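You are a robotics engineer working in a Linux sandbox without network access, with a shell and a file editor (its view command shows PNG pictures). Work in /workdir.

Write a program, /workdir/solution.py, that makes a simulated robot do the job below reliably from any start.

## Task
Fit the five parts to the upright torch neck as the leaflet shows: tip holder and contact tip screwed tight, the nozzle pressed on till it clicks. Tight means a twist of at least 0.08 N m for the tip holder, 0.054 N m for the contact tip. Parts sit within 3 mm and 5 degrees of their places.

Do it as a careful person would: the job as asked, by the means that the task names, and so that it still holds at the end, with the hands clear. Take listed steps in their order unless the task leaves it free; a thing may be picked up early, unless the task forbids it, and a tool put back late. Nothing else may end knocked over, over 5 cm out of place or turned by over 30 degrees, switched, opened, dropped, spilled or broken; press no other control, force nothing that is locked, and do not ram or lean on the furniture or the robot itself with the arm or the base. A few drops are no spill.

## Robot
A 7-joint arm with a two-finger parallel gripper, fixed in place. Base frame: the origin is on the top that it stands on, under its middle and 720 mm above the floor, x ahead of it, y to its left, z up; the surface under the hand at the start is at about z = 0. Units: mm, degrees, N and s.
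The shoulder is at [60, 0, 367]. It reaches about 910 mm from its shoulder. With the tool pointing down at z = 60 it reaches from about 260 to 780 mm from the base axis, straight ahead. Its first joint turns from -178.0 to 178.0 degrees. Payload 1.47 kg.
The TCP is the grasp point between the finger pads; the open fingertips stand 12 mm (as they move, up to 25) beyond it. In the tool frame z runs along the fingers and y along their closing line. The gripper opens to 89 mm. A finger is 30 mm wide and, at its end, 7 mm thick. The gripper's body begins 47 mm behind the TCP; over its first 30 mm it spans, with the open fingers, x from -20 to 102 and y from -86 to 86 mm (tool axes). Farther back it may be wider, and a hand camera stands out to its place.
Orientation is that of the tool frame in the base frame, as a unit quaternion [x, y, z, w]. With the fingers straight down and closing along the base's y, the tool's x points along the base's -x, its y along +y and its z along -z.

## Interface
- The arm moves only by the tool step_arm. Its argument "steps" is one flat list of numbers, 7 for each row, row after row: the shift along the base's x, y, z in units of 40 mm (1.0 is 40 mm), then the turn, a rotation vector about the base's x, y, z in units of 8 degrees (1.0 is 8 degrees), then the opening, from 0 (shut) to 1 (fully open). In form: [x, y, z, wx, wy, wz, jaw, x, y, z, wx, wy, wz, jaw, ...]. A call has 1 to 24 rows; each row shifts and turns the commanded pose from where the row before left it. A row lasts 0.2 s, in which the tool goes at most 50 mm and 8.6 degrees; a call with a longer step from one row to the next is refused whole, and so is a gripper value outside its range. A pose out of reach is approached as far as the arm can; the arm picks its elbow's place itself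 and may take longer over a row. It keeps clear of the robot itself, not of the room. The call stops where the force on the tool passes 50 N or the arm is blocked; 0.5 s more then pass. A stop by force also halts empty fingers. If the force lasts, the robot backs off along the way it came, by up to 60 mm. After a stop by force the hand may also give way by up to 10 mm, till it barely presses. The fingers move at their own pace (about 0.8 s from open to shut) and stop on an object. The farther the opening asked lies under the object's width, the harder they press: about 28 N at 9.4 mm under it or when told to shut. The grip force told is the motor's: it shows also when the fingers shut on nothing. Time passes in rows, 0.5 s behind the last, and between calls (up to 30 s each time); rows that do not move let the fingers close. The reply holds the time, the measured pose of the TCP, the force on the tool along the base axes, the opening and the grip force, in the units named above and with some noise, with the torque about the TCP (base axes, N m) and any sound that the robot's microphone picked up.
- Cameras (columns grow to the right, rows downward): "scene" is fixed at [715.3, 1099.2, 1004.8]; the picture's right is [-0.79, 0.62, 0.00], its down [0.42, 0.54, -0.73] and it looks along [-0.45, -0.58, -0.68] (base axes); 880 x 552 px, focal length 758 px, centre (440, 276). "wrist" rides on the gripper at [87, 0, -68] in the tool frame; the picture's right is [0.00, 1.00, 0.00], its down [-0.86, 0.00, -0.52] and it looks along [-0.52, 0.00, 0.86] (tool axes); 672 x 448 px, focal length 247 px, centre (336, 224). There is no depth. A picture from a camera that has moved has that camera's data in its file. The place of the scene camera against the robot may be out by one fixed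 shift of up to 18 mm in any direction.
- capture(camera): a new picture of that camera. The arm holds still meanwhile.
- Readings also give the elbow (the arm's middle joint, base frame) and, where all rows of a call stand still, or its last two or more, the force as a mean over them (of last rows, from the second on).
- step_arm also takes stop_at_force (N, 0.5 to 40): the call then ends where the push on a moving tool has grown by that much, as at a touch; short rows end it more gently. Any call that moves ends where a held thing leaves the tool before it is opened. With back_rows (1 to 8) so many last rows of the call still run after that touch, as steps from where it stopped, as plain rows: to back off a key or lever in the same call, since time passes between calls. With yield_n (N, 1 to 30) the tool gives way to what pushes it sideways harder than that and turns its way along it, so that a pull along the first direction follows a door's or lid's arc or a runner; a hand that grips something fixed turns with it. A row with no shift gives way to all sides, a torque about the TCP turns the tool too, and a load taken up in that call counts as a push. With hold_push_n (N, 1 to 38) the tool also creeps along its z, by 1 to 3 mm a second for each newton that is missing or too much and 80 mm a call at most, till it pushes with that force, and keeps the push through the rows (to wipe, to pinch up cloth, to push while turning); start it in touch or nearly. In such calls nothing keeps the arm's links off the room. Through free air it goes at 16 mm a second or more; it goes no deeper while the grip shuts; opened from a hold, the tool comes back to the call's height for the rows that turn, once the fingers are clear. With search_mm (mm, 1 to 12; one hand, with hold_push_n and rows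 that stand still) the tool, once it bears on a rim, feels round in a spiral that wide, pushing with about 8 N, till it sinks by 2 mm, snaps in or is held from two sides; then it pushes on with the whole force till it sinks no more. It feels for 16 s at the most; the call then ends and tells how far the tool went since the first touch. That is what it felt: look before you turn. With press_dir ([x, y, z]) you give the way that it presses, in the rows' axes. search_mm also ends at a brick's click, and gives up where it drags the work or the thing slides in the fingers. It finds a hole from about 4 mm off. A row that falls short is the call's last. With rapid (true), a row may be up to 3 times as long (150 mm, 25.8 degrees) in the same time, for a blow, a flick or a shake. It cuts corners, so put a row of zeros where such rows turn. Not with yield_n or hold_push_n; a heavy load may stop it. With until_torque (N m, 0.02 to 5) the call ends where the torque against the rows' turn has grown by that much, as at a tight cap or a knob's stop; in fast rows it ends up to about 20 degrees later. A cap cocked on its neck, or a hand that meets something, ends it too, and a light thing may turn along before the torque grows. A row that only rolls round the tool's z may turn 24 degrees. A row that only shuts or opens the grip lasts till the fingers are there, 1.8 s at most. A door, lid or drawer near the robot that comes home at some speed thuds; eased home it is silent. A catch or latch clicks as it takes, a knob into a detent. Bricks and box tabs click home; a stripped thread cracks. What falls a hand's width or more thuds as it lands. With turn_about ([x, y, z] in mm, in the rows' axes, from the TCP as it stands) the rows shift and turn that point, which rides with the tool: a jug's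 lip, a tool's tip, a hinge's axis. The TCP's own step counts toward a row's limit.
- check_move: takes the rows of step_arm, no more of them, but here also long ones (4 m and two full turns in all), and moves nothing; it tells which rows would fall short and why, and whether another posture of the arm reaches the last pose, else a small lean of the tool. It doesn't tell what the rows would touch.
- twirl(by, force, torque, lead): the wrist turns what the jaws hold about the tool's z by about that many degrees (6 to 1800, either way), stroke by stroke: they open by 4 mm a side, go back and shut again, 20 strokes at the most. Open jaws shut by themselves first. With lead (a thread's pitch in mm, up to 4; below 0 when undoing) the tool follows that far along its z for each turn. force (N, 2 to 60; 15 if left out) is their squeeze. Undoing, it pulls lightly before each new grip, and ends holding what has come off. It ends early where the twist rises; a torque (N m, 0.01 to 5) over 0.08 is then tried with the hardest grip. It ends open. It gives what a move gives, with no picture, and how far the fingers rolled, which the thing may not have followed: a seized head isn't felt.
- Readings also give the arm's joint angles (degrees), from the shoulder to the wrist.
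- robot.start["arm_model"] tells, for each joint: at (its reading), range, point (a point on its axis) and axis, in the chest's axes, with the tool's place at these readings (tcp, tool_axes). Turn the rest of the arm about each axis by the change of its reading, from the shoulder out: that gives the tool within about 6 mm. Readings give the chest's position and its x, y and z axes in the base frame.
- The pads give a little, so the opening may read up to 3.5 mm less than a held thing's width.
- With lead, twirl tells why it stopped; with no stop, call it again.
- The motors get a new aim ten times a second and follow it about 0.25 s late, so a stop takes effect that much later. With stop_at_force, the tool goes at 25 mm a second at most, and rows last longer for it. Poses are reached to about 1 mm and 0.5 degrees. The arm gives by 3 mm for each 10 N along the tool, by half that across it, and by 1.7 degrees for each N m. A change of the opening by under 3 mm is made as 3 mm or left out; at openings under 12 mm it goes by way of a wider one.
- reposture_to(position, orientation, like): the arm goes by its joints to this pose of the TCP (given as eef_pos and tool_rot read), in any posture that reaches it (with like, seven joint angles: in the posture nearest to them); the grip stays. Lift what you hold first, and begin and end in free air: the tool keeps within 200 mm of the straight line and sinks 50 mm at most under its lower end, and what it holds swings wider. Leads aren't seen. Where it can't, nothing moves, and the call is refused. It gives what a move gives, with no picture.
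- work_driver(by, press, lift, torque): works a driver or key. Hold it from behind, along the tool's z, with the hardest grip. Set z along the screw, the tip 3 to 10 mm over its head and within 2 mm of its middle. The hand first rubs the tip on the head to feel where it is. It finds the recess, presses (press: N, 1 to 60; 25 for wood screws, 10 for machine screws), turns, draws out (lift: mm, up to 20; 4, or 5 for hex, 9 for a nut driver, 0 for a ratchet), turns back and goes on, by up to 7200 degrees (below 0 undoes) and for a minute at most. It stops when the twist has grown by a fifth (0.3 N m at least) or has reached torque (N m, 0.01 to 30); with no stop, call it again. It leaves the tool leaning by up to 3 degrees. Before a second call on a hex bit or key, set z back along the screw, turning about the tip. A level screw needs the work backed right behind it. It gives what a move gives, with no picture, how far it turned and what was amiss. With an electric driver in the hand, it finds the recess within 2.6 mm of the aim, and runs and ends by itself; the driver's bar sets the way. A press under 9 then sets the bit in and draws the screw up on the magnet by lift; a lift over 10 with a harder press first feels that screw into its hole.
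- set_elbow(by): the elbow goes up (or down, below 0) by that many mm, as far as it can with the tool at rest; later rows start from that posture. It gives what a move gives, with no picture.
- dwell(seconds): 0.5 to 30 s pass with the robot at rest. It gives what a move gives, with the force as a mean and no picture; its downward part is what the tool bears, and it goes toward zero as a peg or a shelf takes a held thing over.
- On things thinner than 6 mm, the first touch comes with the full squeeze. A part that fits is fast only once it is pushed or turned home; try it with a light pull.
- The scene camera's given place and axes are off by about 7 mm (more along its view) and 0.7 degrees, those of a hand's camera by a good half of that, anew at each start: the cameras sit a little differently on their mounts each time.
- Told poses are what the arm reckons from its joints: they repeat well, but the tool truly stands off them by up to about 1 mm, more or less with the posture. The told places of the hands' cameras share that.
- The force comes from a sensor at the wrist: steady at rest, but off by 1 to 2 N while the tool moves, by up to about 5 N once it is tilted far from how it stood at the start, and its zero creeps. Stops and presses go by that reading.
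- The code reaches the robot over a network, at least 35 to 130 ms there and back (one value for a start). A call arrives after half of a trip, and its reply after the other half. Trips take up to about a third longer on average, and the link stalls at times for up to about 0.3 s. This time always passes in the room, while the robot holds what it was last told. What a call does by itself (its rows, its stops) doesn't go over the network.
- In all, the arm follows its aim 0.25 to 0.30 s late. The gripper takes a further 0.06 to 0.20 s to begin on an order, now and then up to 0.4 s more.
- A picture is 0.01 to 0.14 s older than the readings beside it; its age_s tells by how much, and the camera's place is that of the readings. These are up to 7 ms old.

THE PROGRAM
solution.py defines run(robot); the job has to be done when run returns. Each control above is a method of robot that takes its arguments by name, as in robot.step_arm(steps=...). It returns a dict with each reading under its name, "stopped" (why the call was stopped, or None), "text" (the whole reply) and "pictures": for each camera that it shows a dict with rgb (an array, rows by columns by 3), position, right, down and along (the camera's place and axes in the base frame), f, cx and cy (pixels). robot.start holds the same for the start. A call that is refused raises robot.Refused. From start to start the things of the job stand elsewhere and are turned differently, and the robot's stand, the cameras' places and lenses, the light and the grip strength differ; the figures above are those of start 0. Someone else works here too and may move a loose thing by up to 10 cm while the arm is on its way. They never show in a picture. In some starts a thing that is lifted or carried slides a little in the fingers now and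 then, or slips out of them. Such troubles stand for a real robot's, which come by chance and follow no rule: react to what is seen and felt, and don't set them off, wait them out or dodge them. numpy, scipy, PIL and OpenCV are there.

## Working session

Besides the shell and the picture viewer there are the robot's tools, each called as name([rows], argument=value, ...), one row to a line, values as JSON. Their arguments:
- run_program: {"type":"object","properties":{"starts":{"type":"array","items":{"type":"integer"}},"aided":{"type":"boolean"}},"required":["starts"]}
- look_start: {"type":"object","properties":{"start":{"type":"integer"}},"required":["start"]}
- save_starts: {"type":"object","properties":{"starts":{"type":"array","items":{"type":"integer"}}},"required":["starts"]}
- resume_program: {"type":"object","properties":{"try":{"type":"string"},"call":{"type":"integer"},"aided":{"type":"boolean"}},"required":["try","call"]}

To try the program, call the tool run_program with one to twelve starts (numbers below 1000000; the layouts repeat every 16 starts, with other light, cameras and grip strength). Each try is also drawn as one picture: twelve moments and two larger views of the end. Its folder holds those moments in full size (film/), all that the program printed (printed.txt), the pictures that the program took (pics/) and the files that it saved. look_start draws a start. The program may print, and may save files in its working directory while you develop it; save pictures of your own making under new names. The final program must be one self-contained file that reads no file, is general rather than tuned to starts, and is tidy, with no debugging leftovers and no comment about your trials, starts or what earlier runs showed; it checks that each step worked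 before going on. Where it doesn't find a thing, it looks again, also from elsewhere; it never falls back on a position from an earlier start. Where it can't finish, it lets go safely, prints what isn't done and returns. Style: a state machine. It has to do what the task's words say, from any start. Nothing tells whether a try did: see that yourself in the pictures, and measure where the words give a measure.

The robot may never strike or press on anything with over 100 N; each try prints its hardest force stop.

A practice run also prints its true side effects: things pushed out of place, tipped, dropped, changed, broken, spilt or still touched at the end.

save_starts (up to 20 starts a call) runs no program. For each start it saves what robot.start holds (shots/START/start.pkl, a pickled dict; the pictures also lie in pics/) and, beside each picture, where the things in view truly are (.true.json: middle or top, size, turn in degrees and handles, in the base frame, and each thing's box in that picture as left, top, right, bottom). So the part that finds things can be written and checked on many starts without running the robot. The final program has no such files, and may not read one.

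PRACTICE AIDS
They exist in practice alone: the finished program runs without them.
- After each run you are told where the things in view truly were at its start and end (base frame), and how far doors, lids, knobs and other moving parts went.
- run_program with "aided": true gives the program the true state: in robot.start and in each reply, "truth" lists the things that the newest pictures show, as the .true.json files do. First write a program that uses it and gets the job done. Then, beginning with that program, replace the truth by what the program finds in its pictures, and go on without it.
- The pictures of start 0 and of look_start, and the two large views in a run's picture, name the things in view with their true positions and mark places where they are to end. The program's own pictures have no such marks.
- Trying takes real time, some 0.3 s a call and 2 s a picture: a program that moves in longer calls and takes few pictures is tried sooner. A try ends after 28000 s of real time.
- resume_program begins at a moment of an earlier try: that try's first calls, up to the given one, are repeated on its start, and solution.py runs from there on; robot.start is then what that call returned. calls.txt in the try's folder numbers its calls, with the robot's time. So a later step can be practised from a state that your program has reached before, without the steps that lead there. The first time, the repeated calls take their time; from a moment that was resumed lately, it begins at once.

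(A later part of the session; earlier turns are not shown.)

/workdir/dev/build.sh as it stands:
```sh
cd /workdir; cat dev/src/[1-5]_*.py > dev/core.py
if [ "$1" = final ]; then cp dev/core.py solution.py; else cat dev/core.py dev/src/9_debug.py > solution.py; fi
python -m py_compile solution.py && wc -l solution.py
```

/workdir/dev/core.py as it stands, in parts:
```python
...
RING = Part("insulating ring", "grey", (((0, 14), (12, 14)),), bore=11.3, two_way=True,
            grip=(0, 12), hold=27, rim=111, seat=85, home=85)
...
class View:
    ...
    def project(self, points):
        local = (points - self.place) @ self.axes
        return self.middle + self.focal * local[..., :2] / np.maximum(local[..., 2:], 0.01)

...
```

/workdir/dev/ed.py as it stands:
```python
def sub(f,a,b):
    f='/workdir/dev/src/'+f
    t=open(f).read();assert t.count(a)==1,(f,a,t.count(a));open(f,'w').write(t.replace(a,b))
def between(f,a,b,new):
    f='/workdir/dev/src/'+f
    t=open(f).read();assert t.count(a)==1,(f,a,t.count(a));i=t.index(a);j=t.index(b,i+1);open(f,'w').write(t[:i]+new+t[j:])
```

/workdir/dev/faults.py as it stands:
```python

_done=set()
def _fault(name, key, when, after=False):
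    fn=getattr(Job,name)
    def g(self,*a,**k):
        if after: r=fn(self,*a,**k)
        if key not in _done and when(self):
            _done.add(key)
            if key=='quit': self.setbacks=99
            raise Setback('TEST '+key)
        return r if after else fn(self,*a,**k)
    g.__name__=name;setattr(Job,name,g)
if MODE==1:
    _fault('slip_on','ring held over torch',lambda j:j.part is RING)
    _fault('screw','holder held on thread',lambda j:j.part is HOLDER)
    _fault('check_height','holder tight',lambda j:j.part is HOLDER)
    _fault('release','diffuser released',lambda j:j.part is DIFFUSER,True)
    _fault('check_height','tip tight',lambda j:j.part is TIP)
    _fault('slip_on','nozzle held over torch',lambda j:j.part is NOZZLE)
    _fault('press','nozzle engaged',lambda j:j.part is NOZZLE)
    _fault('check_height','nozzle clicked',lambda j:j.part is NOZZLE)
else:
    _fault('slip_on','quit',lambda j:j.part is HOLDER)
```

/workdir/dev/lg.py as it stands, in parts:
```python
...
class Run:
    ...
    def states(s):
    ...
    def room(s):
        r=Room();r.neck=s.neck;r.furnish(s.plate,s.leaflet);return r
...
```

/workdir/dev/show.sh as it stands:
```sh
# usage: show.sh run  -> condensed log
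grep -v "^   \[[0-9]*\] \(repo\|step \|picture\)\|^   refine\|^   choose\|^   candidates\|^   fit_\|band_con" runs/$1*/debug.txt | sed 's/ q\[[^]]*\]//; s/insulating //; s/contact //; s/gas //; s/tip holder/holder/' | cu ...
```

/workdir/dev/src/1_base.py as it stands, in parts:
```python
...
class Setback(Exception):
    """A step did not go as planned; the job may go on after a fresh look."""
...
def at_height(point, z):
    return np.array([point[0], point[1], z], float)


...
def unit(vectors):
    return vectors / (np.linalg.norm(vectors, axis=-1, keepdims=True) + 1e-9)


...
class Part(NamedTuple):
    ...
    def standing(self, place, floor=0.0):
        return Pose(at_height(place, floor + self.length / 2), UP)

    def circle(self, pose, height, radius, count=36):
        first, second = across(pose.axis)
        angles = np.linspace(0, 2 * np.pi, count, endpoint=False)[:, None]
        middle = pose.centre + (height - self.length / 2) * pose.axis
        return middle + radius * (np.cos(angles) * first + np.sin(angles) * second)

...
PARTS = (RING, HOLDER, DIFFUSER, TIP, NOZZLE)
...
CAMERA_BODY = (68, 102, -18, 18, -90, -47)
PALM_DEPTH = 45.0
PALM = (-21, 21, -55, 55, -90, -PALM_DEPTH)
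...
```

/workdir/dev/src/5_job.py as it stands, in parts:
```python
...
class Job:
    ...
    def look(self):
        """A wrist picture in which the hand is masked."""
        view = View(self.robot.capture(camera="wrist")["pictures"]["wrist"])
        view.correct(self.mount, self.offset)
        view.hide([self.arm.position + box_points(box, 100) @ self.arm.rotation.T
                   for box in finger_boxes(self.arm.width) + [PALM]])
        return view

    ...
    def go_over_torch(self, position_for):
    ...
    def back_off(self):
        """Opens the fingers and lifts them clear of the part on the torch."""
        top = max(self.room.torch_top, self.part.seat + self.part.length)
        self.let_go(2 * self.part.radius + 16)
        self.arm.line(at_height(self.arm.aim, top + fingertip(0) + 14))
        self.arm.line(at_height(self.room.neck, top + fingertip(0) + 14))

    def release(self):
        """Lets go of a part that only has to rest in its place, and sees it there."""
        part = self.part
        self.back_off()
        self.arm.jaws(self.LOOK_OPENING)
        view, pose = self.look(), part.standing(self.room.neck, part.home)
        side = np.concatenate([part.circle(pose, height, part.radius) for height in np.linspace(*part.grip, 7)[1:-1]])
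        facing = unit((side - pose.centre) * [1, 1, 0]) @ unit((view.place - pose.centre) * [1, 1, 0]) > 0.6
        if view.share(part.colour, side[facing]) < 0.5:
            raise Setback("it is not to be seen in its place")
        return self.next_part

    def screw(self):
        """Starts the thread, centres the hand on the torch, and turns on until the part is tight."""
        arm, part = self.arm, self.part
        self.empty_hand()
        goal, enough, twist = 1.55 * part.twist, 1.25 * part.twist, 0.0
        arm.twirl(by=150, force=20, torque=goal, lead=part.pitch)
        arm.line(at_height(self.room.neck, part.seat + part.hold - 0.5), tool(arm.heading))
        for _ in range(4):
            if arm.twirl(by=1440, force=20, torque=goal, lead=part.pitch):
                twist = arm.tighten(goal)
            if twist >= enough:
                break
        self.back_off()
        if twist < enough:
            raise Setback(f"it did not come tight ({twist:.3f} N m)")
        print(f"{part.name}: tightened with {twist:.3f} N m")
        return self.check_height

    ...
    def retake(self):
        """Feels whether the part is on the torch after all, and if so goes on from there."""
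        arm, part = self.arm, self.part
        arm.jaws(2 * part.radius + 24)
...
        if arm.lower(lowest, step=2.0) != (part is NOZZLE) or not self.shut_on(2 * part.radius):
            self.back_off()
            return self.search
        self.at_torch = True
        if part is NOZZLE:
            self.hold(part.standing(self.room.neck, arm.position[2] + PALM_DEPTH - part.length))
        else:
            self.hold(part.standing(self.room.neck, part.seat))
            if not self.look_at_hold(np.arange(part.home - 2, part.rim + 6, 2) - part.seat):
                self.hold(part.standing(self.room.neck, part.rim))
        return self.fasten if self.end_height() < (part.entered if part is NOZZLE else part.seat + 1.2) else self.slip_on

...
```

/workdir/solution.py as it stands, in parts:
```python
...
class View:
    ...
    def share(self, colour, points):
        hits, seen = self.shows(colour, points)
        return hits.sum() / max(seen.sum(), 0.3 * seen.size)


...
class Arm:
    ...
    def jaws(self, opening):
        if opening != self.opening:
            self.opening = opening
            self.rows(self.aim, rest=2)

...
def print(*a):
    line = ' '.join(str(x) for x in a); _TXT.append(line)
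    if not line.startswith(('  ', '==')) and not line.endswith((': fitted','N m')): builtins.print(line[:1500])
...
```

```bash
cd /workdir; sh dev/show.sh 038_start21 150 | sed -n '/TEST holder held/,/== next_part/p' | grep -v twir; sh dev/show.sh 038_start21 150 | sed -n '/TEST diffuser/,/does not go/p' ; sh dev/show.sh 038_start23 150 | sed -n '/TEST nozzle clicked/,/== search/p'; cd dev;  python summ.py '038_*'
```

```text
holder: TEST holder held on thread
== recover holder held P([ 0.12 -0.   18.88] az0.0 el-89.9) truth ([415.0, -271.0, 130.0], 0)
== move_aside holder held P([ 0.12 -0.   18.88] az0.0 el-89.9) truth ([416.0, -271.0, 173.0], 0)
   [179] stepG t292.4 [538.9,-342.1,40.8] F[0.0,-0.6,0.1] M0.0 w16.0    
   [180] stepG t296.0 [539.0,-342.1,34.0] F[-0.3,-0.2,0.9] M-0.01 w16.0   TOUCH 
   [181] stepG t297.6 [539.0,-342.1,34.0] F[-0.3,-0.2,0.8] M0.0 w16.0   TOUCH 
== inspect holder held None truth ([540.0, -342.0, 14.0], 0)
   identify (0.96 P([ 539.63 -342.73   14.  ] az0.0 el90.0) 2.25) 0.1s
   identify (0.96 P([ 539.73 -342.68   14.  ] az0.0 el90.0) 2.14) 0.1s
== take holder held None truth ([540.0, -342.0, 14.0], 0)
   [196] stepG t318.6 [539.5,-342.5,39.7] F[0.1,-0.8,0.4] M-0.02 w34.0    
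   [197] stepG t321.1 [539.7,-342.6,32.8] F[-0.1,-0.2,0.2] M-0.01 w34.0    
== carry_to_torch holder held P([-0.12  0.   18.7 ] az0.0 el-90.0) truth ([540.0, -343.0, 59.0], 0)
   [203] stepG t332.8 [415.0,-270.6,166.5] F[0.0,-0.5,0.0] M0.0 w16.0    
== slip_on holder held P([-0.12  0.   18.7 ] az0.0 el-90.0) truth ([415.0, -271.0, 148.0], 0)
   measure_slide P([ 414.96 -270.69  147.77] az133.7 el89.8) 0.0s
   [207] stepG t336.5 [415.0,-270.6,155.5] F[0.4,-1.1,-0.1] M-0.01 w16.0    
   [208] stepG t339.3 [414.8,-270.5,148.5] F[0.0,-0.5,0.7] M-0.02 w16.0   TOUCH 
   [209] stepG t340.6 [414.8,-270.4,148.4] F[0.1,-0.5,0.8] M-0.02 w16.0   TOUCH 
== screw holder held P([-0.12 -0.   18.93] az-0.0 el-90.0) truth ([415.0, -271.0, 130.0], 0)
holder: tightened with 0.130 N m
holder: TEST holder tight
== recover holder held None truth ([415.0, -271.0, 125.0], 0)
== retake holder held None truth ([415.0, -271.0, 125.0], 0)
   [232] stepG t439.6 [415.0,-270.2,183.0] F[-0.1,-0.7,0.6] M-0.02 w39.9    
   [233] stepG t443.8 [414.9,-270.3,148.6] F[-0.1,-0.8,0.5] M-0.01 w39.9    
   measure_slide P([ 414.73 -270.43  121.76] az52.9 el90.0) 0.0s
== screw holder held P([ 0.09 -0.   26.74] az180.0 el-89.9) truth ([415.0, -271.0, 125.0], 0)
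holder: tightened with 0.164 N m
== check_height holder held None truth ([415.0, -271.0, 125.0], 0)
   [252] stepG t489.3 [414.8,-270.9,163.6] F[-0.1,-0.7,0.8] M0.0 w0.0   TOUCH 
   [253] stepG t490.6 [414.9,-271.0,163.7] F[-0.2,-0.7,0.5] M-0.01 w0.0   TOUCH 
== next_part holder held None truth ([415.0, -271.0, 125.0], 0)
diffuser: TEST diffuser released
== recover diffuser held None truth ([415.0, -271.0, 121.0], 0)
== retake diffuser held None truth ([415.0, -271.0, 121.0], 0)
   [308] stepG t574.8 [414.7,-270.5,194.4] F[0.0,-0.7,0.4] M-0.02 w45.6    
   [309] stepG t580.2 [415.1,-270.4,146.7] F[0.3,-0.8,0.5] M-0.02 w45.6    
   [310] stepG t581.6 [414.6,-270.1,138.2] F[0.0,-0.3,0.5] M0.0 w45.6    
   measure_slide P([ 414.75 -270.4   151.88] az53.0 el89.7) 0.1s
== slip_on diffuser held P([  0.35   0.   -13.78] az180.0 el-89.9) truth ([415.0, -271.0, 121.0], 0)
   measure_slide P([ 414.85 -270.27  160.25] az53.0 el89.7) 0.0s
   [316] stepG t587.5 [414.7,-270.4,139.8] F[-0.1,-0.3,0.3] M-0.02 w21.6    
   [317] stepG t589.3 [414.5,-270.2,137.8] F[0.1,-0.3,0.9] M0.0 w21.6   TOUCH 
   [318] stepG t590.7 [414.7,-270.4,137.8] F[0.3,-0.5,0.5] M0.0 w21.6   TOUCH 
   [320] stepG t598.5 [413.8,-269.6,137.9] F[0.7,-0.5,0.9] M-0.01 w21.6   TOUCH 
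   measure_slide P([ 414.12 -269.87  163.5 ] az142.8 el89.5) 0.0s
   [324] stepG t602.5 [414.8,-270.1,139.6] F[0.0,-0.4,0.5] M-0.02 w21.6    
   [325] stepG t604.3 [414.9,-270.2,137.8] F[-0.1,-0.3,1.0] M-0.01 w21.6   TOUCH 
   [326] stepG t605.7 [415.0,-270.3,137.8] F[-0.2,-0.2,0.9] M-0.02 w21.6   TOUCH 
   [328] stepG t613.2 [413.3,-269.8,137.8] F[0.2,-0.6,0.8] M0.0 w21.6   TOUCH 
   measure_slide P([ 413.64 -269.89  163.69] az138.9 el89.0) 0.0s
   [332] stepG t617.1 [414.4,-270.0,139.4] F[-0.2,-0.5,0.5] M-0.01 w21.6    
   [333] stepG t618.8 [414.7,-270.2,138.0] F[-0.4,-0.5,0.9] M0.0 w21.6   TOUCH 
   [335] stepG t627.9 [413.6,-270.9,137.8] F[0.3,-0.5,1.0] M0.0 w21.6   TOUCH 
diffuser: it does not go onto the torch
nozzle: TEST nozzle clicked
== recover nozzle held None truth ([202.0, 415.0, 133.0], 0)
== retake nozzle held None truth ([202.0, 415.0, 133.0], 0)
   [579] stepG t1082.7 [202.5,415.2,238.0] F[0.3,-0.8,0.8] M0.01 w52.4    
   [580] stepG t1088.0 [202.2,414.9,190.2] F[0.2,-0.9,0.7] M0.01 w52.4    
   [581] stepG t1093.4 [202.2,415.1,142.3] F[-0.1,-0.9,0.6] M0.01 w52.4    
   [582] stepG t1096.5 [202.2,414.9,122.4] F[0.3,-1.3,1.5] M0.01 w52.4   TOUCH 
   [583] stepG t1097.2 [202.2,414.9,122.4] F[0.3,-1.2,1.1] M0.01 w52.4    
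== search nozzle held None truth ([202.0, 415.0, 133.0], 0)
038_start21 tw907.0 [9,12,10,13,16]+6 tw1.0 [14,19,17]+3 S138 S138 S138 S138 tw913.0 [7,7,7,9,9,11]+6 tw1.0 [9,10,12]+2 snap(20.7N z122.8)
038_start23 S148 tw913.0 [15,14,20]+6 tw1.0 [24,23]+0 tw904.0 [8,8,11]+7 tw2.0 [11,9,9]+0 S155 snap(28.2N z122.4)
```

```bash
cd /workdir/dev; python - <<'E'
from ed import *
J='5_job.py'
sub('1_base.py','PALM_DEPTH = 45.0','PALM_DEPTH = 46.5')
between(J,'    def release(self):','    def screw(self):','''    def seen_in_place(self):
        """Whether the part, which only has to rest on the torch, is seen there from above."""
        part = self.part
        self.arm.jaws(self.LOOK_OPENING)
        view, pose = self.look(), part.standing(self.room.neck, part.home)
        side = np.concatenate([part.circle(pose, height, part.radius) for height in np.linspace(*part.grip, 7)[1:-1]])
        facing = unit((side - pose.centre) * [1, 1, 0]) @ unit((view.place - pose.centre) * [1, 1, 0]) > 0.6
        return view.share(part.colour, side[facing]) >= 0.5

    def release(self):
        self.back_off()
        if not self.seen_in_place():
            raise Setback("it is not to be seen in its place")
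        return self.next_part

''')
sub(J,'''        arm.jaws(2 * part.radius + 24)
        self.go_over_torch(lambda _: at_height(self.room.neck, part.clear))
''','''        self.go_over_torch(lambda _: at_height(self.room.neck, part.clear))
        if part.seat == part.home and self.seen_in_place():
            return self.next_part
        arm.jaws(2 * part.radius + 24)
''')
E
cd ..; sh dev/build.sh; cat > dev/seenchk.py <<'E'
from lg import *
P={p.name:p for p in PARTS}
for d in sorted(sum((glob.glob('/workdir/runs/'+g) for g in sys.argv[1:]),[])):
    try:r=Run(os.path.basename(d))
    except Exception as e: continue
    out=[]
    for st,part,caps in r.states():
        if st in('release',) or st=='slip_on' and part in('insulating ring','gas diffuser'):
            for k in caps[:1]:
                p=P[part];view=r.view(k);pose=p.standing(r.neck,p.home)
                side=np.concatenate([p.circle(pose,h,p.radius) for h in np.linspace(*p.grip,7)[1:-1]])
                facing=unit((side-pose.centre)*[1,1,0])@unit((view.place-pose.centre)*[1,1,0])>0.6
                out.append(f"{part.split()[1][:4]}{'+' if st=='release' else '-'}{view.share(p.colour,side[facing]):.2f}")
    print(os.path.basename(d),*out)
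E
cd dev; python seenchk.py '022_*' '035_*' '037_*'; cd ..; (echo "MODE=2"; cat dev/faults.py) >> solution.py
```

```text
1753 solution.py
022_start0 ring-0.58 ring+1.00 diff-0.00 diff+1.00
022_start10 ring-0.55 ring+1.00 diff-0.00 diff+0.92
022_start11 ring-0.52 ring+1.00 diff-0.00 diff+1.00
022_start12 ring-0.51 ring+1.00 diff-0.00 diff+1.00
022_start13 ring-0.53 ring+1.00 diff-0.00 diff+0.99
022_start14 ring-0.54 ring+1.00 diff-0.00 diff+1.00
022_start15 ring-0.61 ring+1.00 diff-0.00 diff+1.00
022_start9 ring-0.53 ring+1.00 diff-0.00 diff+1.00
035_start12 ring-0.54 ring+1.00 diff-0.00 diff+1.00
035_start2 ring-0.59 ring+1.00 diff-0.00 diff+1.00
035_start3 ring-0.60 ring+1.00 diff-0.00 diff+1.00
035_start4 ring-0.58 ring+1.00 diff-0.00 diff+0.98
037_start16 ring-0.59 ring+1.00 diff-0.00 diff+0.98
037_start17 ring-0.62 ring+1.00 diff-0.00 diff+1.00
037_start18 ring-0.64 ring+1.00 diff-0.00 diff+1.00
037_start19 ring-0.59 ring+1.00 diff-0.00 diff+0.97
037_start20 ring-0.51 ring+1.00 diff-0.00 diff+1.00
037_start21 ring-0.55 ring+1.00 diff-0.00 diff+1.00
037_start22 ring-0.58 ring+1.00 diff-0.00 diff+1.00
037_start23 ring-0.64 ring+1.00 diff-0.00 diff+1.00
```

run_program(starts=[21], aided=true)

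```text
start 21: the program ran to its end; ended at 239 s after 142 calls; force stops 0; side effects: none; picture: runs/039_start21/film.png
truly, at the start (base frame, mm): insulating ring middle [521.0, -462.0, 6.0], turned -129.0 degrees; gas diffuser middle [297.0, -309.0, 10.0], turned 176.0 degrees; tip holder middle [459.0, -147.0, 8.0], turned 30.0 degrees; contact tip middle [341.0, -173.0, 6.0], turned -122.0 degrees; gas nozzle middle [437.0, -413.0, 14.0], turned -148.0 degrees; leaflet middle [186.0, -496.0, 133.0], turned 144.0 degrees
truly, at the end (base frame, mm): insulating ring middle [416.0, -270.0, 91.0], turned -121.0 degrees; gas diffuser middle [297.0, -309.0, 10.0], turned 176.0 degrees; tip holder middle [508.0, -180.0, 14.0], turned -157.0 degrees; contact tip middle [341.0, -173.0, 6.0], turned -122.0 degrees; gas nozzle middle [437.0, -413.0, 14.0], turned -148.0 degrees
tip holder: TEST quit
Not done: tip holder, gas diffuser, contact tip, gas nozzle
```

```bash
cd /workdir/dev; python - <<'E'
from lg import *
ims=[]
for name in ('037_start18','037_start20','022_start15'):
    r=Run(name);S=r.states();ks=[[c for st,p,c in S if st=='measure_room'][0][-1],[c for st,p,c in S if st=='release'][0][0]]
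    for k in ks:
        v=r.view(k);c=v.project(at_height(r.neck,91)).astype(int)
        im=cv2.resize(v.rgb[c[1]-30:c[1]+50,c[0]-32:c[0]+32].astype(np.uint8),None,fx=4,fy=4,interpolation=cv2.INTER_CUBIC);ims.append(im)
cv2.imwrite('/workdir/pics/ringchk.png',np.hstack(ims)[...,::-1])
for d in sorted(glob.glob('/workdir/runs/03[57]_*')+glob.glob('/workdir/runs/022_*')):
    r=Run(os.path.basename(d));S=r.states();ks=[c for st,p,c in S if st=='measure_room'][0][-4:]+[[c for st,p,c in S if st=='release'][0][0]];o=[]
    for k in ks:
        view=r.view(k);p=RING;pose=p.standing(r.neck,p.home)
        side=np.concatenate([p.circle(pose,h,p.radius) for h in np.linspace(*p.grip,7)[1:-1]])
        facing=unit((side-pose.centre)*[1,1,0])@unit((view.place-pose.centre)*[1,1,0])>0.6
        o.append((view.share('grey',side[facing]),view.share('white',side[facing])))
    o=np.array(o);print(os.path.basename(d),'grey',o[:4,0].max().round(2),o[4,0].round(2),'white',o[:4,1].max().round(2),o[4,1].round(2))
E
```

```text
022_start0 grey 0.63 1.0 white 0.02 1.0
022_start10 grey 0.62 1.0 white 0.0 1.0
022_start11 grey 0.61 1.0 white 0.0 1.0
022_start12 grey 0.68 1.0 white 0.02 1.0
022_start13 grey 0.67 1.0 white 0.01 1.0
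022_start14 grey 0.67 1.0 white 0.03 1.0
022_start15 grey 0.69 1.0 white 0.0 1.0
022_start9 grey 0.6 1.0 white 0.0 1.0
035_start12 grey 0.67 1.0 white 0.01 1.0
035_start2 grey 0.66 1.0 white 0.01 1.0
035_start3 grey 0.68 1.0 white 0.0 1.0
035_start4 grey 0.64 1.0 white 0.02 1.0
037_start16 grey 0.65 1.0 white 0.05 1.0
037_start17 grey 0.67 1.0 white 0.01 1.0
037_start18 grey 0.71 1.0 white 0.01 0.99
037_start19 grey 0.65 1.0 white 0.01 1.0
037_start20 grey 0.64 1.0 white 0.0 1.0
037_start21 grey 0.68 1.0 white 0.0 1.0
037_start22 grey 0.71 1.0 white 0.01 1.0
037_start23 grey 0.59 1.0 white 0.01 1.0
```

View /workdir/pics/ringchk.png

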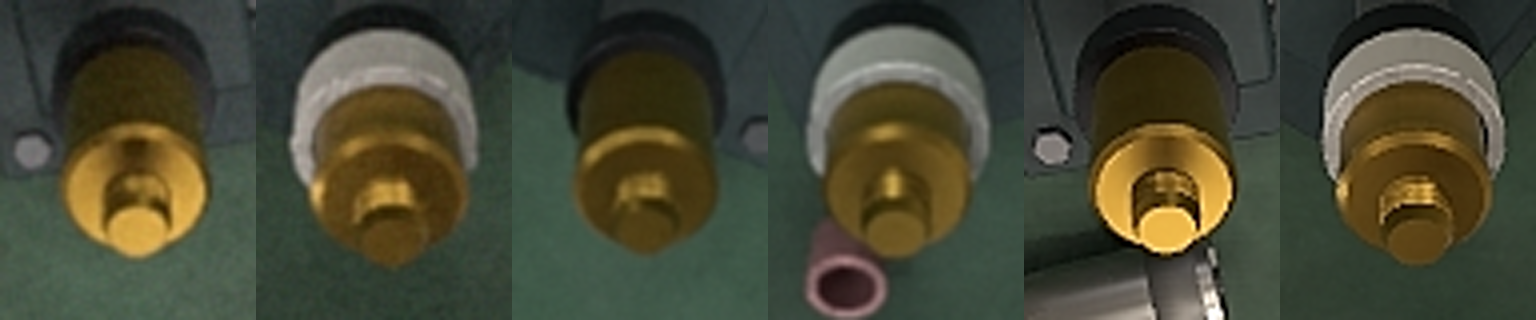

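```bash
cd /workdir/dev; python - <<'E'
from ed import *
sub('5_job.py','return view.share(part.colour, side[facing]) >= 0.5','return view.share("white" if part is RING else part.colour, side[facing]) > 0.6')
E
cd ..; sh dev/build.sh; python -m pyflakes dev/core.py 2>&1 | head; for f in dev/src/[1-5]*; do awk -v f=$f 'length>120{print f":"NR": "$0}' $f; done; python - <<'E'
import re,ast
t=open('/workdir/dev/core.py').read();tree=ast.parse(t)
names=set()
for n in ast.walk(tree):
    if isinstance(n,(ast.FunctionDef,ast.ClassDef)):names.add(n.name)
    if isinstance(n,ast.Name) and isinstance(n.ctx,ast.Store):names.add(n.id)
    if isinstance(n,ast.Attribute) and isinstance(n.ctx,ast.Store):names.add(n.attr)
    if isinstance(n,ast.arg):names.add(n.arg)
print([n for n in names if len(re.findall(r'\b'+n+r'\b',t))<2])
for f in ast.walk(tree):
    if isinstance(f,ast.FunctionDef):
        st={n.id for n in ast.walk(f) if isinstance(n,ast.Name) and isinstance(n.ctx,ast.Store)}|{a.arg for a in f.args.args}
        ld={n.id for n in ast.walk(f) if isinstance(n,ast.Name) and isinstance(n.ctx,ast.Load)}
        if st-ld-{'_','self'}:print(f.name,st-ld-{'_','self'})
E
sed -n '/states: fitting the part/,$p' dev/src/5_job.py
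```

```text
1753 solution.py
python3.13: No module named pyflakes
dev/src/2_vision.py:194:     """Slides the part over the bench, up to `reach` from each pose; gives the score and pose that suit all views best."""
dev/src/2_vision.py:304:     _, _, stats, middles = cv2.connectedComponentsWithStats(grow(view.colours["brass"] * view.seen > 0.5, 1).view(np.uint8))
dev/src/3_room.py:137:             if all(score > other_score or np.linalg.norm(pose.centre - other.centre) > 25 for other_score, other in found):
dev/src/3_room.py:138:                 found = [entry for entry in found if np.linalg.norm(pose.centre - entry[1].centre) > 25] + [(score, pose)]
dev/src/4_arm.py:35:         rows[:len(positions), :6] = np.c_[np.diff(np.r_[[self.aim], positions], axis=0) / 40, spins.as_rotvec(degrees=True) / 8]
dev/src/4_arm.py:92:             return abs(joints - self.joints).max() > 25 and self.swing((joints + self.joints) / 2) and self.swing(joints)
dev/src/4_arm.py:224:             lifted, reached = inverse(position + up * UP + np.outer((0, 0.4, 1), inset), np.array([rotation] * 3), [joints] * 3)
dev/src/4_arm.py:266:             for cost, route in sorted((self.low_routes if loaded else self.routes)(reach.joints), key=lambda way: way[0]):
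dev/src/4_arm.py:293:     return Pose((pose.centre - position) @ rotation * [1, 0, 1], unit(axis * ([0, 1, 0] if abs(axis[1]) > 0.7 else [1, 0, 1])))
dev/src/5_job.py:188:             ways = [(any_grasps(part, pose, width + play), width)] + [(end_grasps(part, pose), part.length)] * int(pose.lying)
dev/src/5_job.py:210:         before, after = self.planner.hand_gaps(np.array([reach.position, position]), np.array([reach.rotation, rotation]),
dev/src/5_job.py:257:         return [(cost, place) for cost, place, fit in zip(costs, places, (gaps > 30) & (out > 330) & (out < 680)) if fit]
dev/src/5_job.py:488:         return self.fasten if self.end_height() < (part.entered if part is NOZZLE else part.seat + 1.2) else self.slip_on
[]
    # ------------------------------------------------------------ states: fitting the part

    def over_torch(self, rotation, height):
        """The TCP's position that puts the held part's lower end on the torch's axis at this height."""
        return at_height(self.room.neck, height) - rotation @ self.lower_end()

    def lower_end(self):
        return self.held.centre - self.part.length / 2 * self.held.axis

    def end_height(self):
        return (self.arm.position + self.arm.rotation @ self.lower_end())[2]

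    def go_over_torch(self, position_for):
        toward = round(heading_of(SHOULDER - self.room.neck))
        rotations = [(abs(offset) / 30, tool(toward + offset)) for offset in range(-90, 91, 30)]
        options = [(cost, position_for(rotation), rotation) for cost, rotation in rotations]
        reach = self.planner.choose(options, 2 * self.part.radius, approach=15, need=3)
        if reach is None:
            raise Setback("the hand cannot get over the torch")
        self.planner.travel(reach)
        if self.arm.lower(reach.position[2], step=3):
            raise Setback("the torch was met higher up than it should be")

    def look_at_hold(self, slides):
        """Sees how far the part has slid in the fingers; tells whether it could be made out."""
        pose = measure_slide(self.look(), self.part, in_room(self.held, self.arm.position, self.arm.rotation), slides)
        if pose:
            self.hold(pose)
        return pose is not None

    def carry_to_torch(self):
        self.at_torch = True
        self.go_over_torch(lambda rotation: self.over_torch(rotation, self.room.torch_top + 14))
        return self.slip_on

    def slip_on(self):
        """Lowers the part onto the torch, feeling for the way in where it meets a rim."""
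        arm, part = self.arm, self.part
        rotation, clear = tool(arm.heading), self.room.torch_top + 14
        for width in (3.0, 5.0, 7.0):
            arm.line(at_height(arm.aim, self.over_torch(rotation, clear)[2]))
            self.check_grip()
            self.look_at_hold(range(-6, 7, 2))
            arm.line(self.over_torch(rotation, clear - 2), rotation)
            arm.lower(self.over_torch(rotation, part.rim + 3)[2], step=2.5)
            goal = part.entered if part is NOZZLE else part.seat + min(5, 0.4 * (part.rim - part.seat))
            last_height = np.inf
            while True:
                arm.lower(self.over_torch(rotation, part.seat - 7)[2], step=0.8)
                self.check_grip()
                height = self.end_height()
                if height < goal:
                    return self.fasten
                if height > last_height - 1.5:
                    break
                arm.feel_for_hole(width)
                goal, last_height = part.entered if part.pitch else goal, height
        raise Setback("it does not go onto the torch")

    def fasten(self):
        return self.screw if self.part.pitch else self.press if self.part is NOZZLE else self.release

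    def back_off(self):
        """Opens the fingers and lifts them clear of the part on the torch."""
        top = max(self.room.torch_top, self.part.seat + self.part.length)
        self.let_go(2 * self.part.radius + 16)
        self.arm.line(at_height(self.arm.aim, top + fingertip(0) + 14))
        self.arm.line(at_height(self.room.neck, top + fingertip(0) + 14))

    def seen_in_place(self):
        """Whether the part, which only has to rest on the torch, is seen there from above."""
        part = self.part
        self.arm.jaws(self.LOOK_OPENING)
        view, pose = self.look(), part.standing(self.room.neck, part.home)
        side = np.concatenate([part.circle(pose, height, part.radius) for height in np.linspace(*part.grip, 7)[1:-1]])
        facing = unit((side - pose.centre) * [1, 1, 0]) @ unit((view.place - pose.centre) * [1, 1, 0]) > 0.6
        return view.share("white" if part is RING else part.colour, side[facing]) > 0.6

    def release(self):
        self.back_off()
        if not self.seen_in_place():
            raise Setback("it is not to be seen in its place")
        return self.next_part

    def screw(self):
        """Starts the thread, centres the hand on the torch, and turns on until the part is tight."""
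        arm, part = self.arm, self.part
        self.empty_hand()
        goal, enough, twist = 1.55 * part.twist, 1.25 * part.twist, 0.0
        arm.twirl(by=150, force=20, torque=goal, lead=part.pitch)
        arm.line(at_height(self.room.neck, part.seat + part.hold - 0.5), tool(arm.heading))
        for _ in range(4):
            if arm.twirl(by=1440, force=20, torque=goal, lead=part.pitch):
                twist = arm.tighten(goal)
            if twist >= enough:
                break
        self.back_off()
        if twist < enough:
            raise Setback(f"it did not come tight ({twist:.3f} N m)")
        print(f"{part.name}: tightened with {twist:.3f} N m")
        return self.check_height

    def press(self):
        """Pushes the nozzle on till it clicks, with the palm on its top; grips at right angles set it straight."""
        arm, part, neck = self.arm, self.part, self.room.neck
        self.empty_hand()
        home = part.home + part.length - PALM_DEPTH
        headings = (arm.heading + 90 * np.sign(arm.joints[6] + 0.01), arm.heading)
        arm.line(at_height(neck, arm.aim[2]), tool(arm.heading))
        arm.lower(arm.aim[2] - 25, step=0.8)
        for heading, limit in zip(itertools.cycle(headings), (10, 33, 33, 44, 44, 44)):
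            was_home = arm.clicked
            arm.jaws(2 * part.radius + 10)
            arm.line(at_height(neck, arm.aim[2] + 2), tool(heading))
            arm.lower(home - 3, step=1.2)
            if not self.shut_on(2 * part.radius) or arm.position[2] > home + part.entered - part.home:
                raise Setback("it is not on the torch")
            arm.push(neck, 8 if was_home else limit, home - 4)
            if was_home:
                break
        self.back_off()
        if not arm.clicked:
            raise Setback("it did not click")
        return self.check_height

    def check_height(self):
        """Feels for the top of the fastened part with the shut fingers."""
        arm, top = self.arm, self.part.home + self.part.length
        arm.jaws(0.0)
        arm.lower(top + fingertip(0) - 5, step=0.8)
        proud = arm.position[2] - fingertip(0) - top
        arm.rise(15)
        if abs(proud) > 2.3:
            raise Setback(f"it sits {proud:.1f} mm off its place")
        return self.next_part

    def next_part(self):
        part = self.to_fit.pop(0)
        print(f"{part.name}: fitted")
        self.room.torch_top = max(self.room.torch_top, part.home + part.length)
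        self.setbacks = self.moves = self.searches = 0
        self.at_torch = self.arm.clicked = False
        return self.search if self.to_fit else self.finish

    # ------------------------------------------------------------ states: trouble and the end

    def recover(self):
        """Gets the hand into free air, then puts down what it holds or goes after the part again."""
        arm, part = self.arm, self.part
        arm.rows(arm.position, rest=2)
        near_torch = self.calibrated and np.linalg.norm((arm.position - self.room.neck)[:2]) < 40
        try_torch, self.at_torch = near_torch and self.at_torch, False
        if arm.gripping and (self.held is None or try_torch and part is NOZZLE and self.end_height() < part.entered):
            arm.jaws(min(arm.width + 12, FULL_OPENING))
        if not self.calibrated:
            return self.find_torch
        sag = 0.0
        if arm.gripping:
            sag = 0.75 * part.length if abs(arm.width - self.held_width) > Arm.WIDTH_PLAY else 10.0
            self.planner.load = np.r_[self.held_points(), self.held_points() - sag * arm.rotation[2]]
            self.held_width = arm.width
        else:
            self.empty_hand()
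        arm.rows(at_height(arm.aim, max(arm.aim[2], (part.clear if near_torch else 90) + sag)))
        return self.move_aside if self.held else self.retake if try_torch else self.search

    def retake(self):
        """Feels whether the part is on the torch after all, and if so goes on from there."""
        arm, part = self.arm, self.part
        self.go_over_torch(lambda _: at_height(self.room.neck, part.clear))
        if part.seat == part.home and self.seen_in_place():
            return self.next_part
        arm.jaws(2 * part.radius + 24)
        lowest = part.home + part.length - PALM_DEPTH - 2 if part is NOZZLE else part.seat + part.hold
        if arm.lower(lowest, step=2.0) != (part is NOZZLE) or not self.shut_on(2 * part.radius):
            self.back_off()
            return self.search
        self.at_torch = True
        if part is NOZZLE:
            self.hold(part.standing(self.room.neck, arm.position[2] + PALM_DEPTH - part.length))
        else:
            self.hold(part.standing(self.room.neck, part.seat))
            if not self.look_at_hold(np.arange(part.home - 2, part.rim + 6, 2) - part.seat):
                self.hold(part.standing(self.room.neck, part.rim))
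        return self.fasten if self.end_height() < (part.entered if part is NOZZLE else part.seat + 1.2) else self.slip_on

    def give_up(self):
        """Sets down what is held, clear of the torch."""
        arm = self.arm
        if arm.gripping:
            if np.linalg.norm((arm.position - self.room.neck)[:2]) < 110:
                arm.rows(at_height(arm.aim, max(arm.aim[2], self.part.clear)))
                arm.rows(at_height(self.room.neck - 130 * self.room.wall[0], arm.aim[2]))
            arm.lower(10, step=2.5)
            self.let_go(min(arm.width + 16, FULL_OPENING))
        print("Not done: " + ", ".join(part.name for part in self.to_fit))
        return self.finish

    def finish(self):
        self.arm.rows(at_height(self.arm.aim, max(self.arm.aim[2], 300)))
        if not self.to_fit:
            print("All five parts are fitted.")


def run(robot):
    Job(robot).run()
```

```bash
cd /workdir; ls; wc -l dev/src/*.py; cat dev/build.sh; cat dev/src/1_base.py
```

```text
__pycache__
dev
pics
runs
shots
solution.py
start0
  271 dev/src/1_base.py
  374 dev/src/2_vision.py
  169 dev/src/3_room.py
  361 dev/src/4_arm.py
  509 dev/src/5_job.py
   69 dev/src/9_debug.py
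 1753 total
cd /workdir; cat dev/src/[1-5]_*.py > dev/core.py
if [ "$1" = final ]; then cp dev/core.py solution.py; else cat dev/core.py dev/src/9_debug.py > solution.py; fi
python -m py_compile solution.py && wc -l solution.py
"""Builds up a welding torch's head: ring, tip holder, diffuser, contact tip and nozzle.

Lengths are in mm, angles in degrees, forces in N and twists in N m, all in the base frame.
"""
import functools
import itertools
from typing import NamedTuple

import cv2
import numpy as np
from scipy.optimize import least_squares
from scipy.spatial.transform import Rotation

UP = np.array([0.0, 0.0, 1.0])


class Setback(Exception):
    """A step did not go as planned; the job may go on after a fresh look."""


class Snag(Setback):
    """A setback that may come from how the arm went about it, so that another way is to be preferred."""


# ---------------------------------------------------------------- geometry

def level(heading):
    """The level unit vector with this heading."""
    return np.array([np.cos(np.radians(heading)), np.sin(np.radians(heading)), 0.0])


def heading_of(vector):
    return float(np.degrees(np.arctan2(vector[1], vector[0])))


def at_height(point, z):
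    return np.array([point[0], point[1], z], float)


def turn(rotvec):
    return Rotation.from_rotvec(rotvec, degrees=True).as_matrix()


def unit(vectors):
    return vectors / (np.linalg.norm(vectors, axis=-1, keepdims=True) + 1e-9)


def across(axis):
    """Two unit vectors square to the axis; the first one is level."""
    first = unit(np.cross(UP, axis)) if abs(axis[2]) < 0.999 else unit(np.cross([0, 1.0, 0], axis))
    return first, np.cross(axis, first)


@functools.lru_cache(maxsize=4096)
def tool(heading, tilt=0.0, roll=0.0):
    """Fingers down, the camera looking toward `heading`; `tilt` raises the camera."""
    return turn([0, 0, heading]) @ turn([roll, 0, 0]) @ turn([0, 180 + tilt, 0])


def box_points(box, spacing):
    """Points on the faces of the box (x0, x1, y0, y1, z0, z1)."""
    ticks = [np.linspace(a, b, int(np.ceil((b - a) / spacing)) + 1) for a, b in zip(box[::2], box[1::2])]
    points = np.array(list(itertools.product(*ticks)))
    return points[((points == box[::2]) | (points == box[1::2])).any(1)]


def box_distance(points, box):
    gaps = np.maximum(np.array(box[::2]) - points, points - np.array(box[1::2]))
    return np.linalg.norm(np.maximum(gaps, 0), axis=-1) + np.minimum(gaps.max(-1), 0)


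def post_distance(points, centre, radius, top):
    side = np.hypot(points[..., 0] - centre[0], points[..., 1] - centre[1]) - radius
    above = points[..., 2] - top
    return np.hypot(np.maximum(side, 0), np.maximum(above, 0)) + np.minimum(np.maximum(side, above), 0)


# ---------------------------------------------------------------- the parts

class Pose(NamedTuple):
    """A round thing's middle, and its axis from the end that goes down to the end that goes up."""
    centre: np.ndarray
    axis: np.ndarray

    @property
    def lying(self):
        return abs(self.axis[2]) < 0.7

    @property
    def upright(self):
        return self.axis[2] >= 0.7

    def reversed(self):
        return Pose(self.centre, -self.axis)


class Part(NamedTuple):
    name: str
    colour: str
    pieces: tuple           # convex stretches of the outline, as (height, radius) pairs
    bore: float = 0.0       # radius of the hole that one can see through
    two_way: bool = False   # either end may go down
    mirrors: bool = False   # when it stands, its side takes on the bench's colour
    grip: tuple = (0, 0)    # the stretch that the pads can hold
    hold: float = 0.0       # the TCP over the lower end, when held from above
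    rim: float = 0.0        # height at which the lower end meets the torch when it is off centre
    seat: float = 0.0       # height at which the lower end comes to rest
    home: float = 0.0       # height of the lower end when it is fitted
    pitch: float = 0.0      # of its thread
    twist: float = 0.0      # the least at which it counts as tight

    @property
    def length(self):
        return self.pieces[-1][-1][0]

    @property
    def radius(self):
        return max(radius for piece in self.pieces for _, radius in piece)

    @property
    def entered(self):
        """Height under which the lower end has surely found its way onto the torch."""
        return self.rim - min(0.3 * (self.rim - self.seat), 4)

    @property
    def clear(self):
        """Height of the TCP at which the fingers are clear of the part even if it rests on the rim."""
        return self.rim + self.length + 35

    def standing(self, place, floor=0.0):
        return Pose(at_height(place, floor + self.length / 2), UP)

    def circle(self, pose, height, radius, count=36):
        first, second = across(pose.axis)
        angles = np.linspace(0, 2 * np.pi, count, endpoint=False)[:, None]
        middle = pose.centre + (height - self.length / 2) * pose.axis
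        return middle + radius * (np.cos(angles) * first + np.sin(angles) * second)

    def solids(self, pose, count=36):
        """One cloud of points for each convex piece."""
        return [np.concatenate([self.circle(pose, *ring, count) for ring in piece]) for piece in self.pieces]


RING = Part("insulating ring", "grey", (((0, 14), (12, 14)),), bore=11.3, two_way=True,
            grip=(0, 12), hold=27, rim=111, seat=85, home=85)
HOLDER = Part("tip holder", "brass", (((0, 7.2), (0.8, 7.9), (28, 7.9)),), bore=4,
              grip=(0, 28), hold=33, rim=120, seat=115.5, home=111, pitch=1.5, twist=0.08)
DIFFUSER = Part("gas diffuser", "pink", (((0, 11), (20, 11)),), bore=8.5, two_way=True,
                grip=(0, 20), hold=28, rim=139, seat=111, home=111)
TIP = Part("contact tip", "copper", (((0, 3.1), (0.6, 3.6), (7, 3.6)), ((6.2, 5.9), (24.5, 5.9), (33, 3.8))),
           grip=(6.2, 24.5), hold=35, rim=139, seat=136.5, home=132.8, pitch=1.25, twist=0.054)
NOZZLE = Part("gas nozzle", "grey", (((0, 13), (1, 14), (44, 14), (72, 11)),), bore=9, mirrors=True,
              grip=(0, 44), hold=42, rim=131, seat=105, home=97)
PARTS = (RING, HOLDER, DIFFUSER, TIP, NOZZLE)

NECK = Part("torch neck", "brass", (((0, 10.8), (25, 10.8), (26, 9.9)), ((25, 4.5), (34, 4.5), (35, 3.6))),
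            home=85)
PLATE = (-60, 60, -45, 45, -10, 6)
PEDESTAL = (-26, 26, -27, 27, 0, 43)
PLATFORM = (-140, 137, -118, 222, 66, 101)
LEAFLET_HALF_WIDTH, LEAFLET_FOOT, LEAFLET_RIDGE, LEAFLET_HEIGHT = 210, 96, -47, 265


# ---------------------------------------------------------------- the robot's shape

LINKS = np.array([[60, 0, 367], [60, 0, 367], [60, 0, 660], [112.5, 0, 660],
                  [35, 0, 1002.5], [35, 0, 1002.5], [-41, 0, 1099.5], [-41, 0, 1249.3]])
SHOULDER = LINKS[0]
LOWEST = np.array([-170, -110, -170, 5, -168, -85, -166.0])
HIGHEST = np.array([170, 112, 170, 160, 168, 170, 166.0])
WRIST_FLIP = 163.0
FULL_OPENING = 89.0
PAD_HALF_WIDTH = 15.0
CAMERA_PLACE = np.array([87.0, 0.0, -68.0])
CAMERA_BODY = (68, 102, -18, 18, -90, -47)
PALM_DEPTH = 46.5
PALM = (-21, 21, -55, 55, -90, -PALM_DEPTH)
HAND_BACK = (-38, 38, -50, 50, -150, -90)
HAND_COLLAR = (-56, -56, -24, 24, -96, -80)


def forward(joints):
    """Places and frames of the seven joints and of the tool, for rows of joint angles."""
    angles = np.radians(joints)
    frame, place = np.tile(np.eye(3), (len(angles), 1, 1)), np.tile(SHOULDER, (len(angles), 1))
    places, frames = np.empty((len(angles), 8, 3)), np.empty((len(angles), 8, 3, 3))
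    for j in range(7):
        cos, sin = np.cos(angles[:, j, None]), np.sin(angles[:, j, None])
        a, b = (2, 0) if j % 2 else (0, 1)
        frame[:, :, a], frame[:, :, b] = (cos * frame[:, :, a] + sin * frame[:, :, b],
                                          cos * frame[:, :, b] - sin * frame[:, :, a])
        places[:, j], frames[:, j] = place, frame
        place = place + frame @ (LINKS[j + 1] - LINKS[j])
    places[:, 7], frames[:, 7] = place, frame * [-1, -1, 1]
    return places, frames


def inverse(positions, rotations, seeds):
    """Joint angles near the seeds for these tool poses, and which of them reach theirs within the joints' ranges."""
    joints = np.array(seeds, float)
    weight = np.tile([1, 1, 0.3, 1, 1, 1, 1.0], (len(joints), 1))
    for _ in range(45):
        places, frames = forward(joints)
        slip = Rotation.from_matrix(rotations @ frames[:, 7].transpose(0, 2, 1)).as_rotvec()
        error = np.c_[(positions - places[:, 7]) / 300, slip]
        size = np.linalg.norm(error, axis=1)
        if size.max() < 1e-4:
            break
        axes = np.stack([frames[:, j, :, 1 if j % 2 else 2] for j in range(7)], 1)
        rates = np.concatenate([np.cross(axes, places[:, 7:] - places[:, :7]) / 300, axes], 2) * weight[..., None]
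        damped = rates.transpose(0, 2, 1) @ rates + np.eye(6) * (1e-4 + 0.02 * size ** 2)[:, None, None]
        step = np.degrees(rates @ np.linalg.solve(damped, error[..., None]))[..., 0] * weight
        joints += step * np.minimum(1, 25 / (abs(step).max(1, keepdims=True) + 1e-9))
        joints[:, 4] = np.clip(joints[:, 4], -WRIST_FLIP, WRIST_FLIP)
        weight[:, 4] = np.where(abs(joints[:, 4]) == WRIST_FLIP, 0.02, 1)
    return joints, (size < 2e-3) & ((joints > LOWEST) & (joints < HIGHEST)).all(1)


def seed_postures(positions, rotations):
    """Five ways to hold the wrist for each pose, as starting points for `inverse`."""
    seeds = np.array([[heading_of(position - SHOULDER), 25, 0, 120, roll, bend, 0]
                      for position in positions
                      for roll, bend in ((0, 30), (85, 65), (-85, 65), (150, 30), (-150, 30))], float)
    missing = forward(seeds)[1][:, 7].transpose(0, 2, 1) @ np.repeat(rotations, 5, 0)
    seeds[:, 6] = np.degrees(np.arctan2(missing[:, 1, 0] - missing[:, 0, 1], missing[:, 0, 0] + missing[:, 1, 1]))
    return seeds


def in_between(route, spacing):
    """Postures along a route of postures, no more than `spacing` degrees apart."""
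    legs = [np.linspace(a, b, 2 + int(abs(b - a).max() / spacing))[1:] for a, b in zip(route, route[1:])]
    return np.concatenate([[route[0]], *legs])


def awkwardness(joints):
    """How far these postures are from an upright elbow and from easy joint angles."""
    strain = np.maximum(abs(joints[:, [3, 6]]) - [150, 140], 0) @ [0.6, 0.3]
    return 0.3 * abs(joints[:, 2]) + 0.04 * abs(joints[:, 4]) + 0.1 * np.maximum(-joints[:, 5], 0) + strain


def arm_balls(joints):
    """Middles and radii of balls that cover the forearm and the wrist."""
    places, frames = forward(joints)
    forearm = [places[:, 4] - back * frames[:, 4, :, 2] for back in (0, 70, 140, 210, 280)]
    wrist = [places[:, 6] - back * frames[:, 6, :, 2] for back in (0, 50, 97)]
    return np.stack(forearm + wrist + [places[:, 3]], 1), np.array([85, 85, 75, 60, 60, 46, 48, 56, 85])


def fingertip(opening):
    """How far the fingertips stand beyond the TCP."""
    return np.sqrt(55 ** 2 - (opening / 2 - 9) ** 2) - 29.9


def finger_boxes(opening):
    half, end = opening / 2, fingertip(opening)
    boxes = [(-15, 15, half, half + 7.5, end - 20, end),
             (-15, 15, half, half + 13, end - 38, end - 20),
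             (-17, 17, half + 1, half + 25, end - 52, end - 38),
             (-17, 17, min(half + 2, 16), half + 40, -90, end - 52)]
    return boxes + [(x0, x1, -y1, -y0, z0, z1) for x0, x1, y0, y1, z0, z1 in boxes]


@functools.lru_cache(maxsize=None)
def hand_points(opening):
    """Points on the hand in tool axes, and the extra room for each; those with none may come down on the bench."""
    fingers = [box_points(box, 7.5 if box[5] > -5 else 14) for box in finger_boxes(opening)]
    body = [box_points(box, 24) for box in (PALM, HAND_BACK, CAMERA_BODY, HAND_COLLAR)]
    points = np.concatenate(fingers + body)
    return points, np.where((points[:, 2] < -PALM_DEPTH) & (points[:, 0] > HAND_COLLAR[0]), 5.0, 0.0)
```

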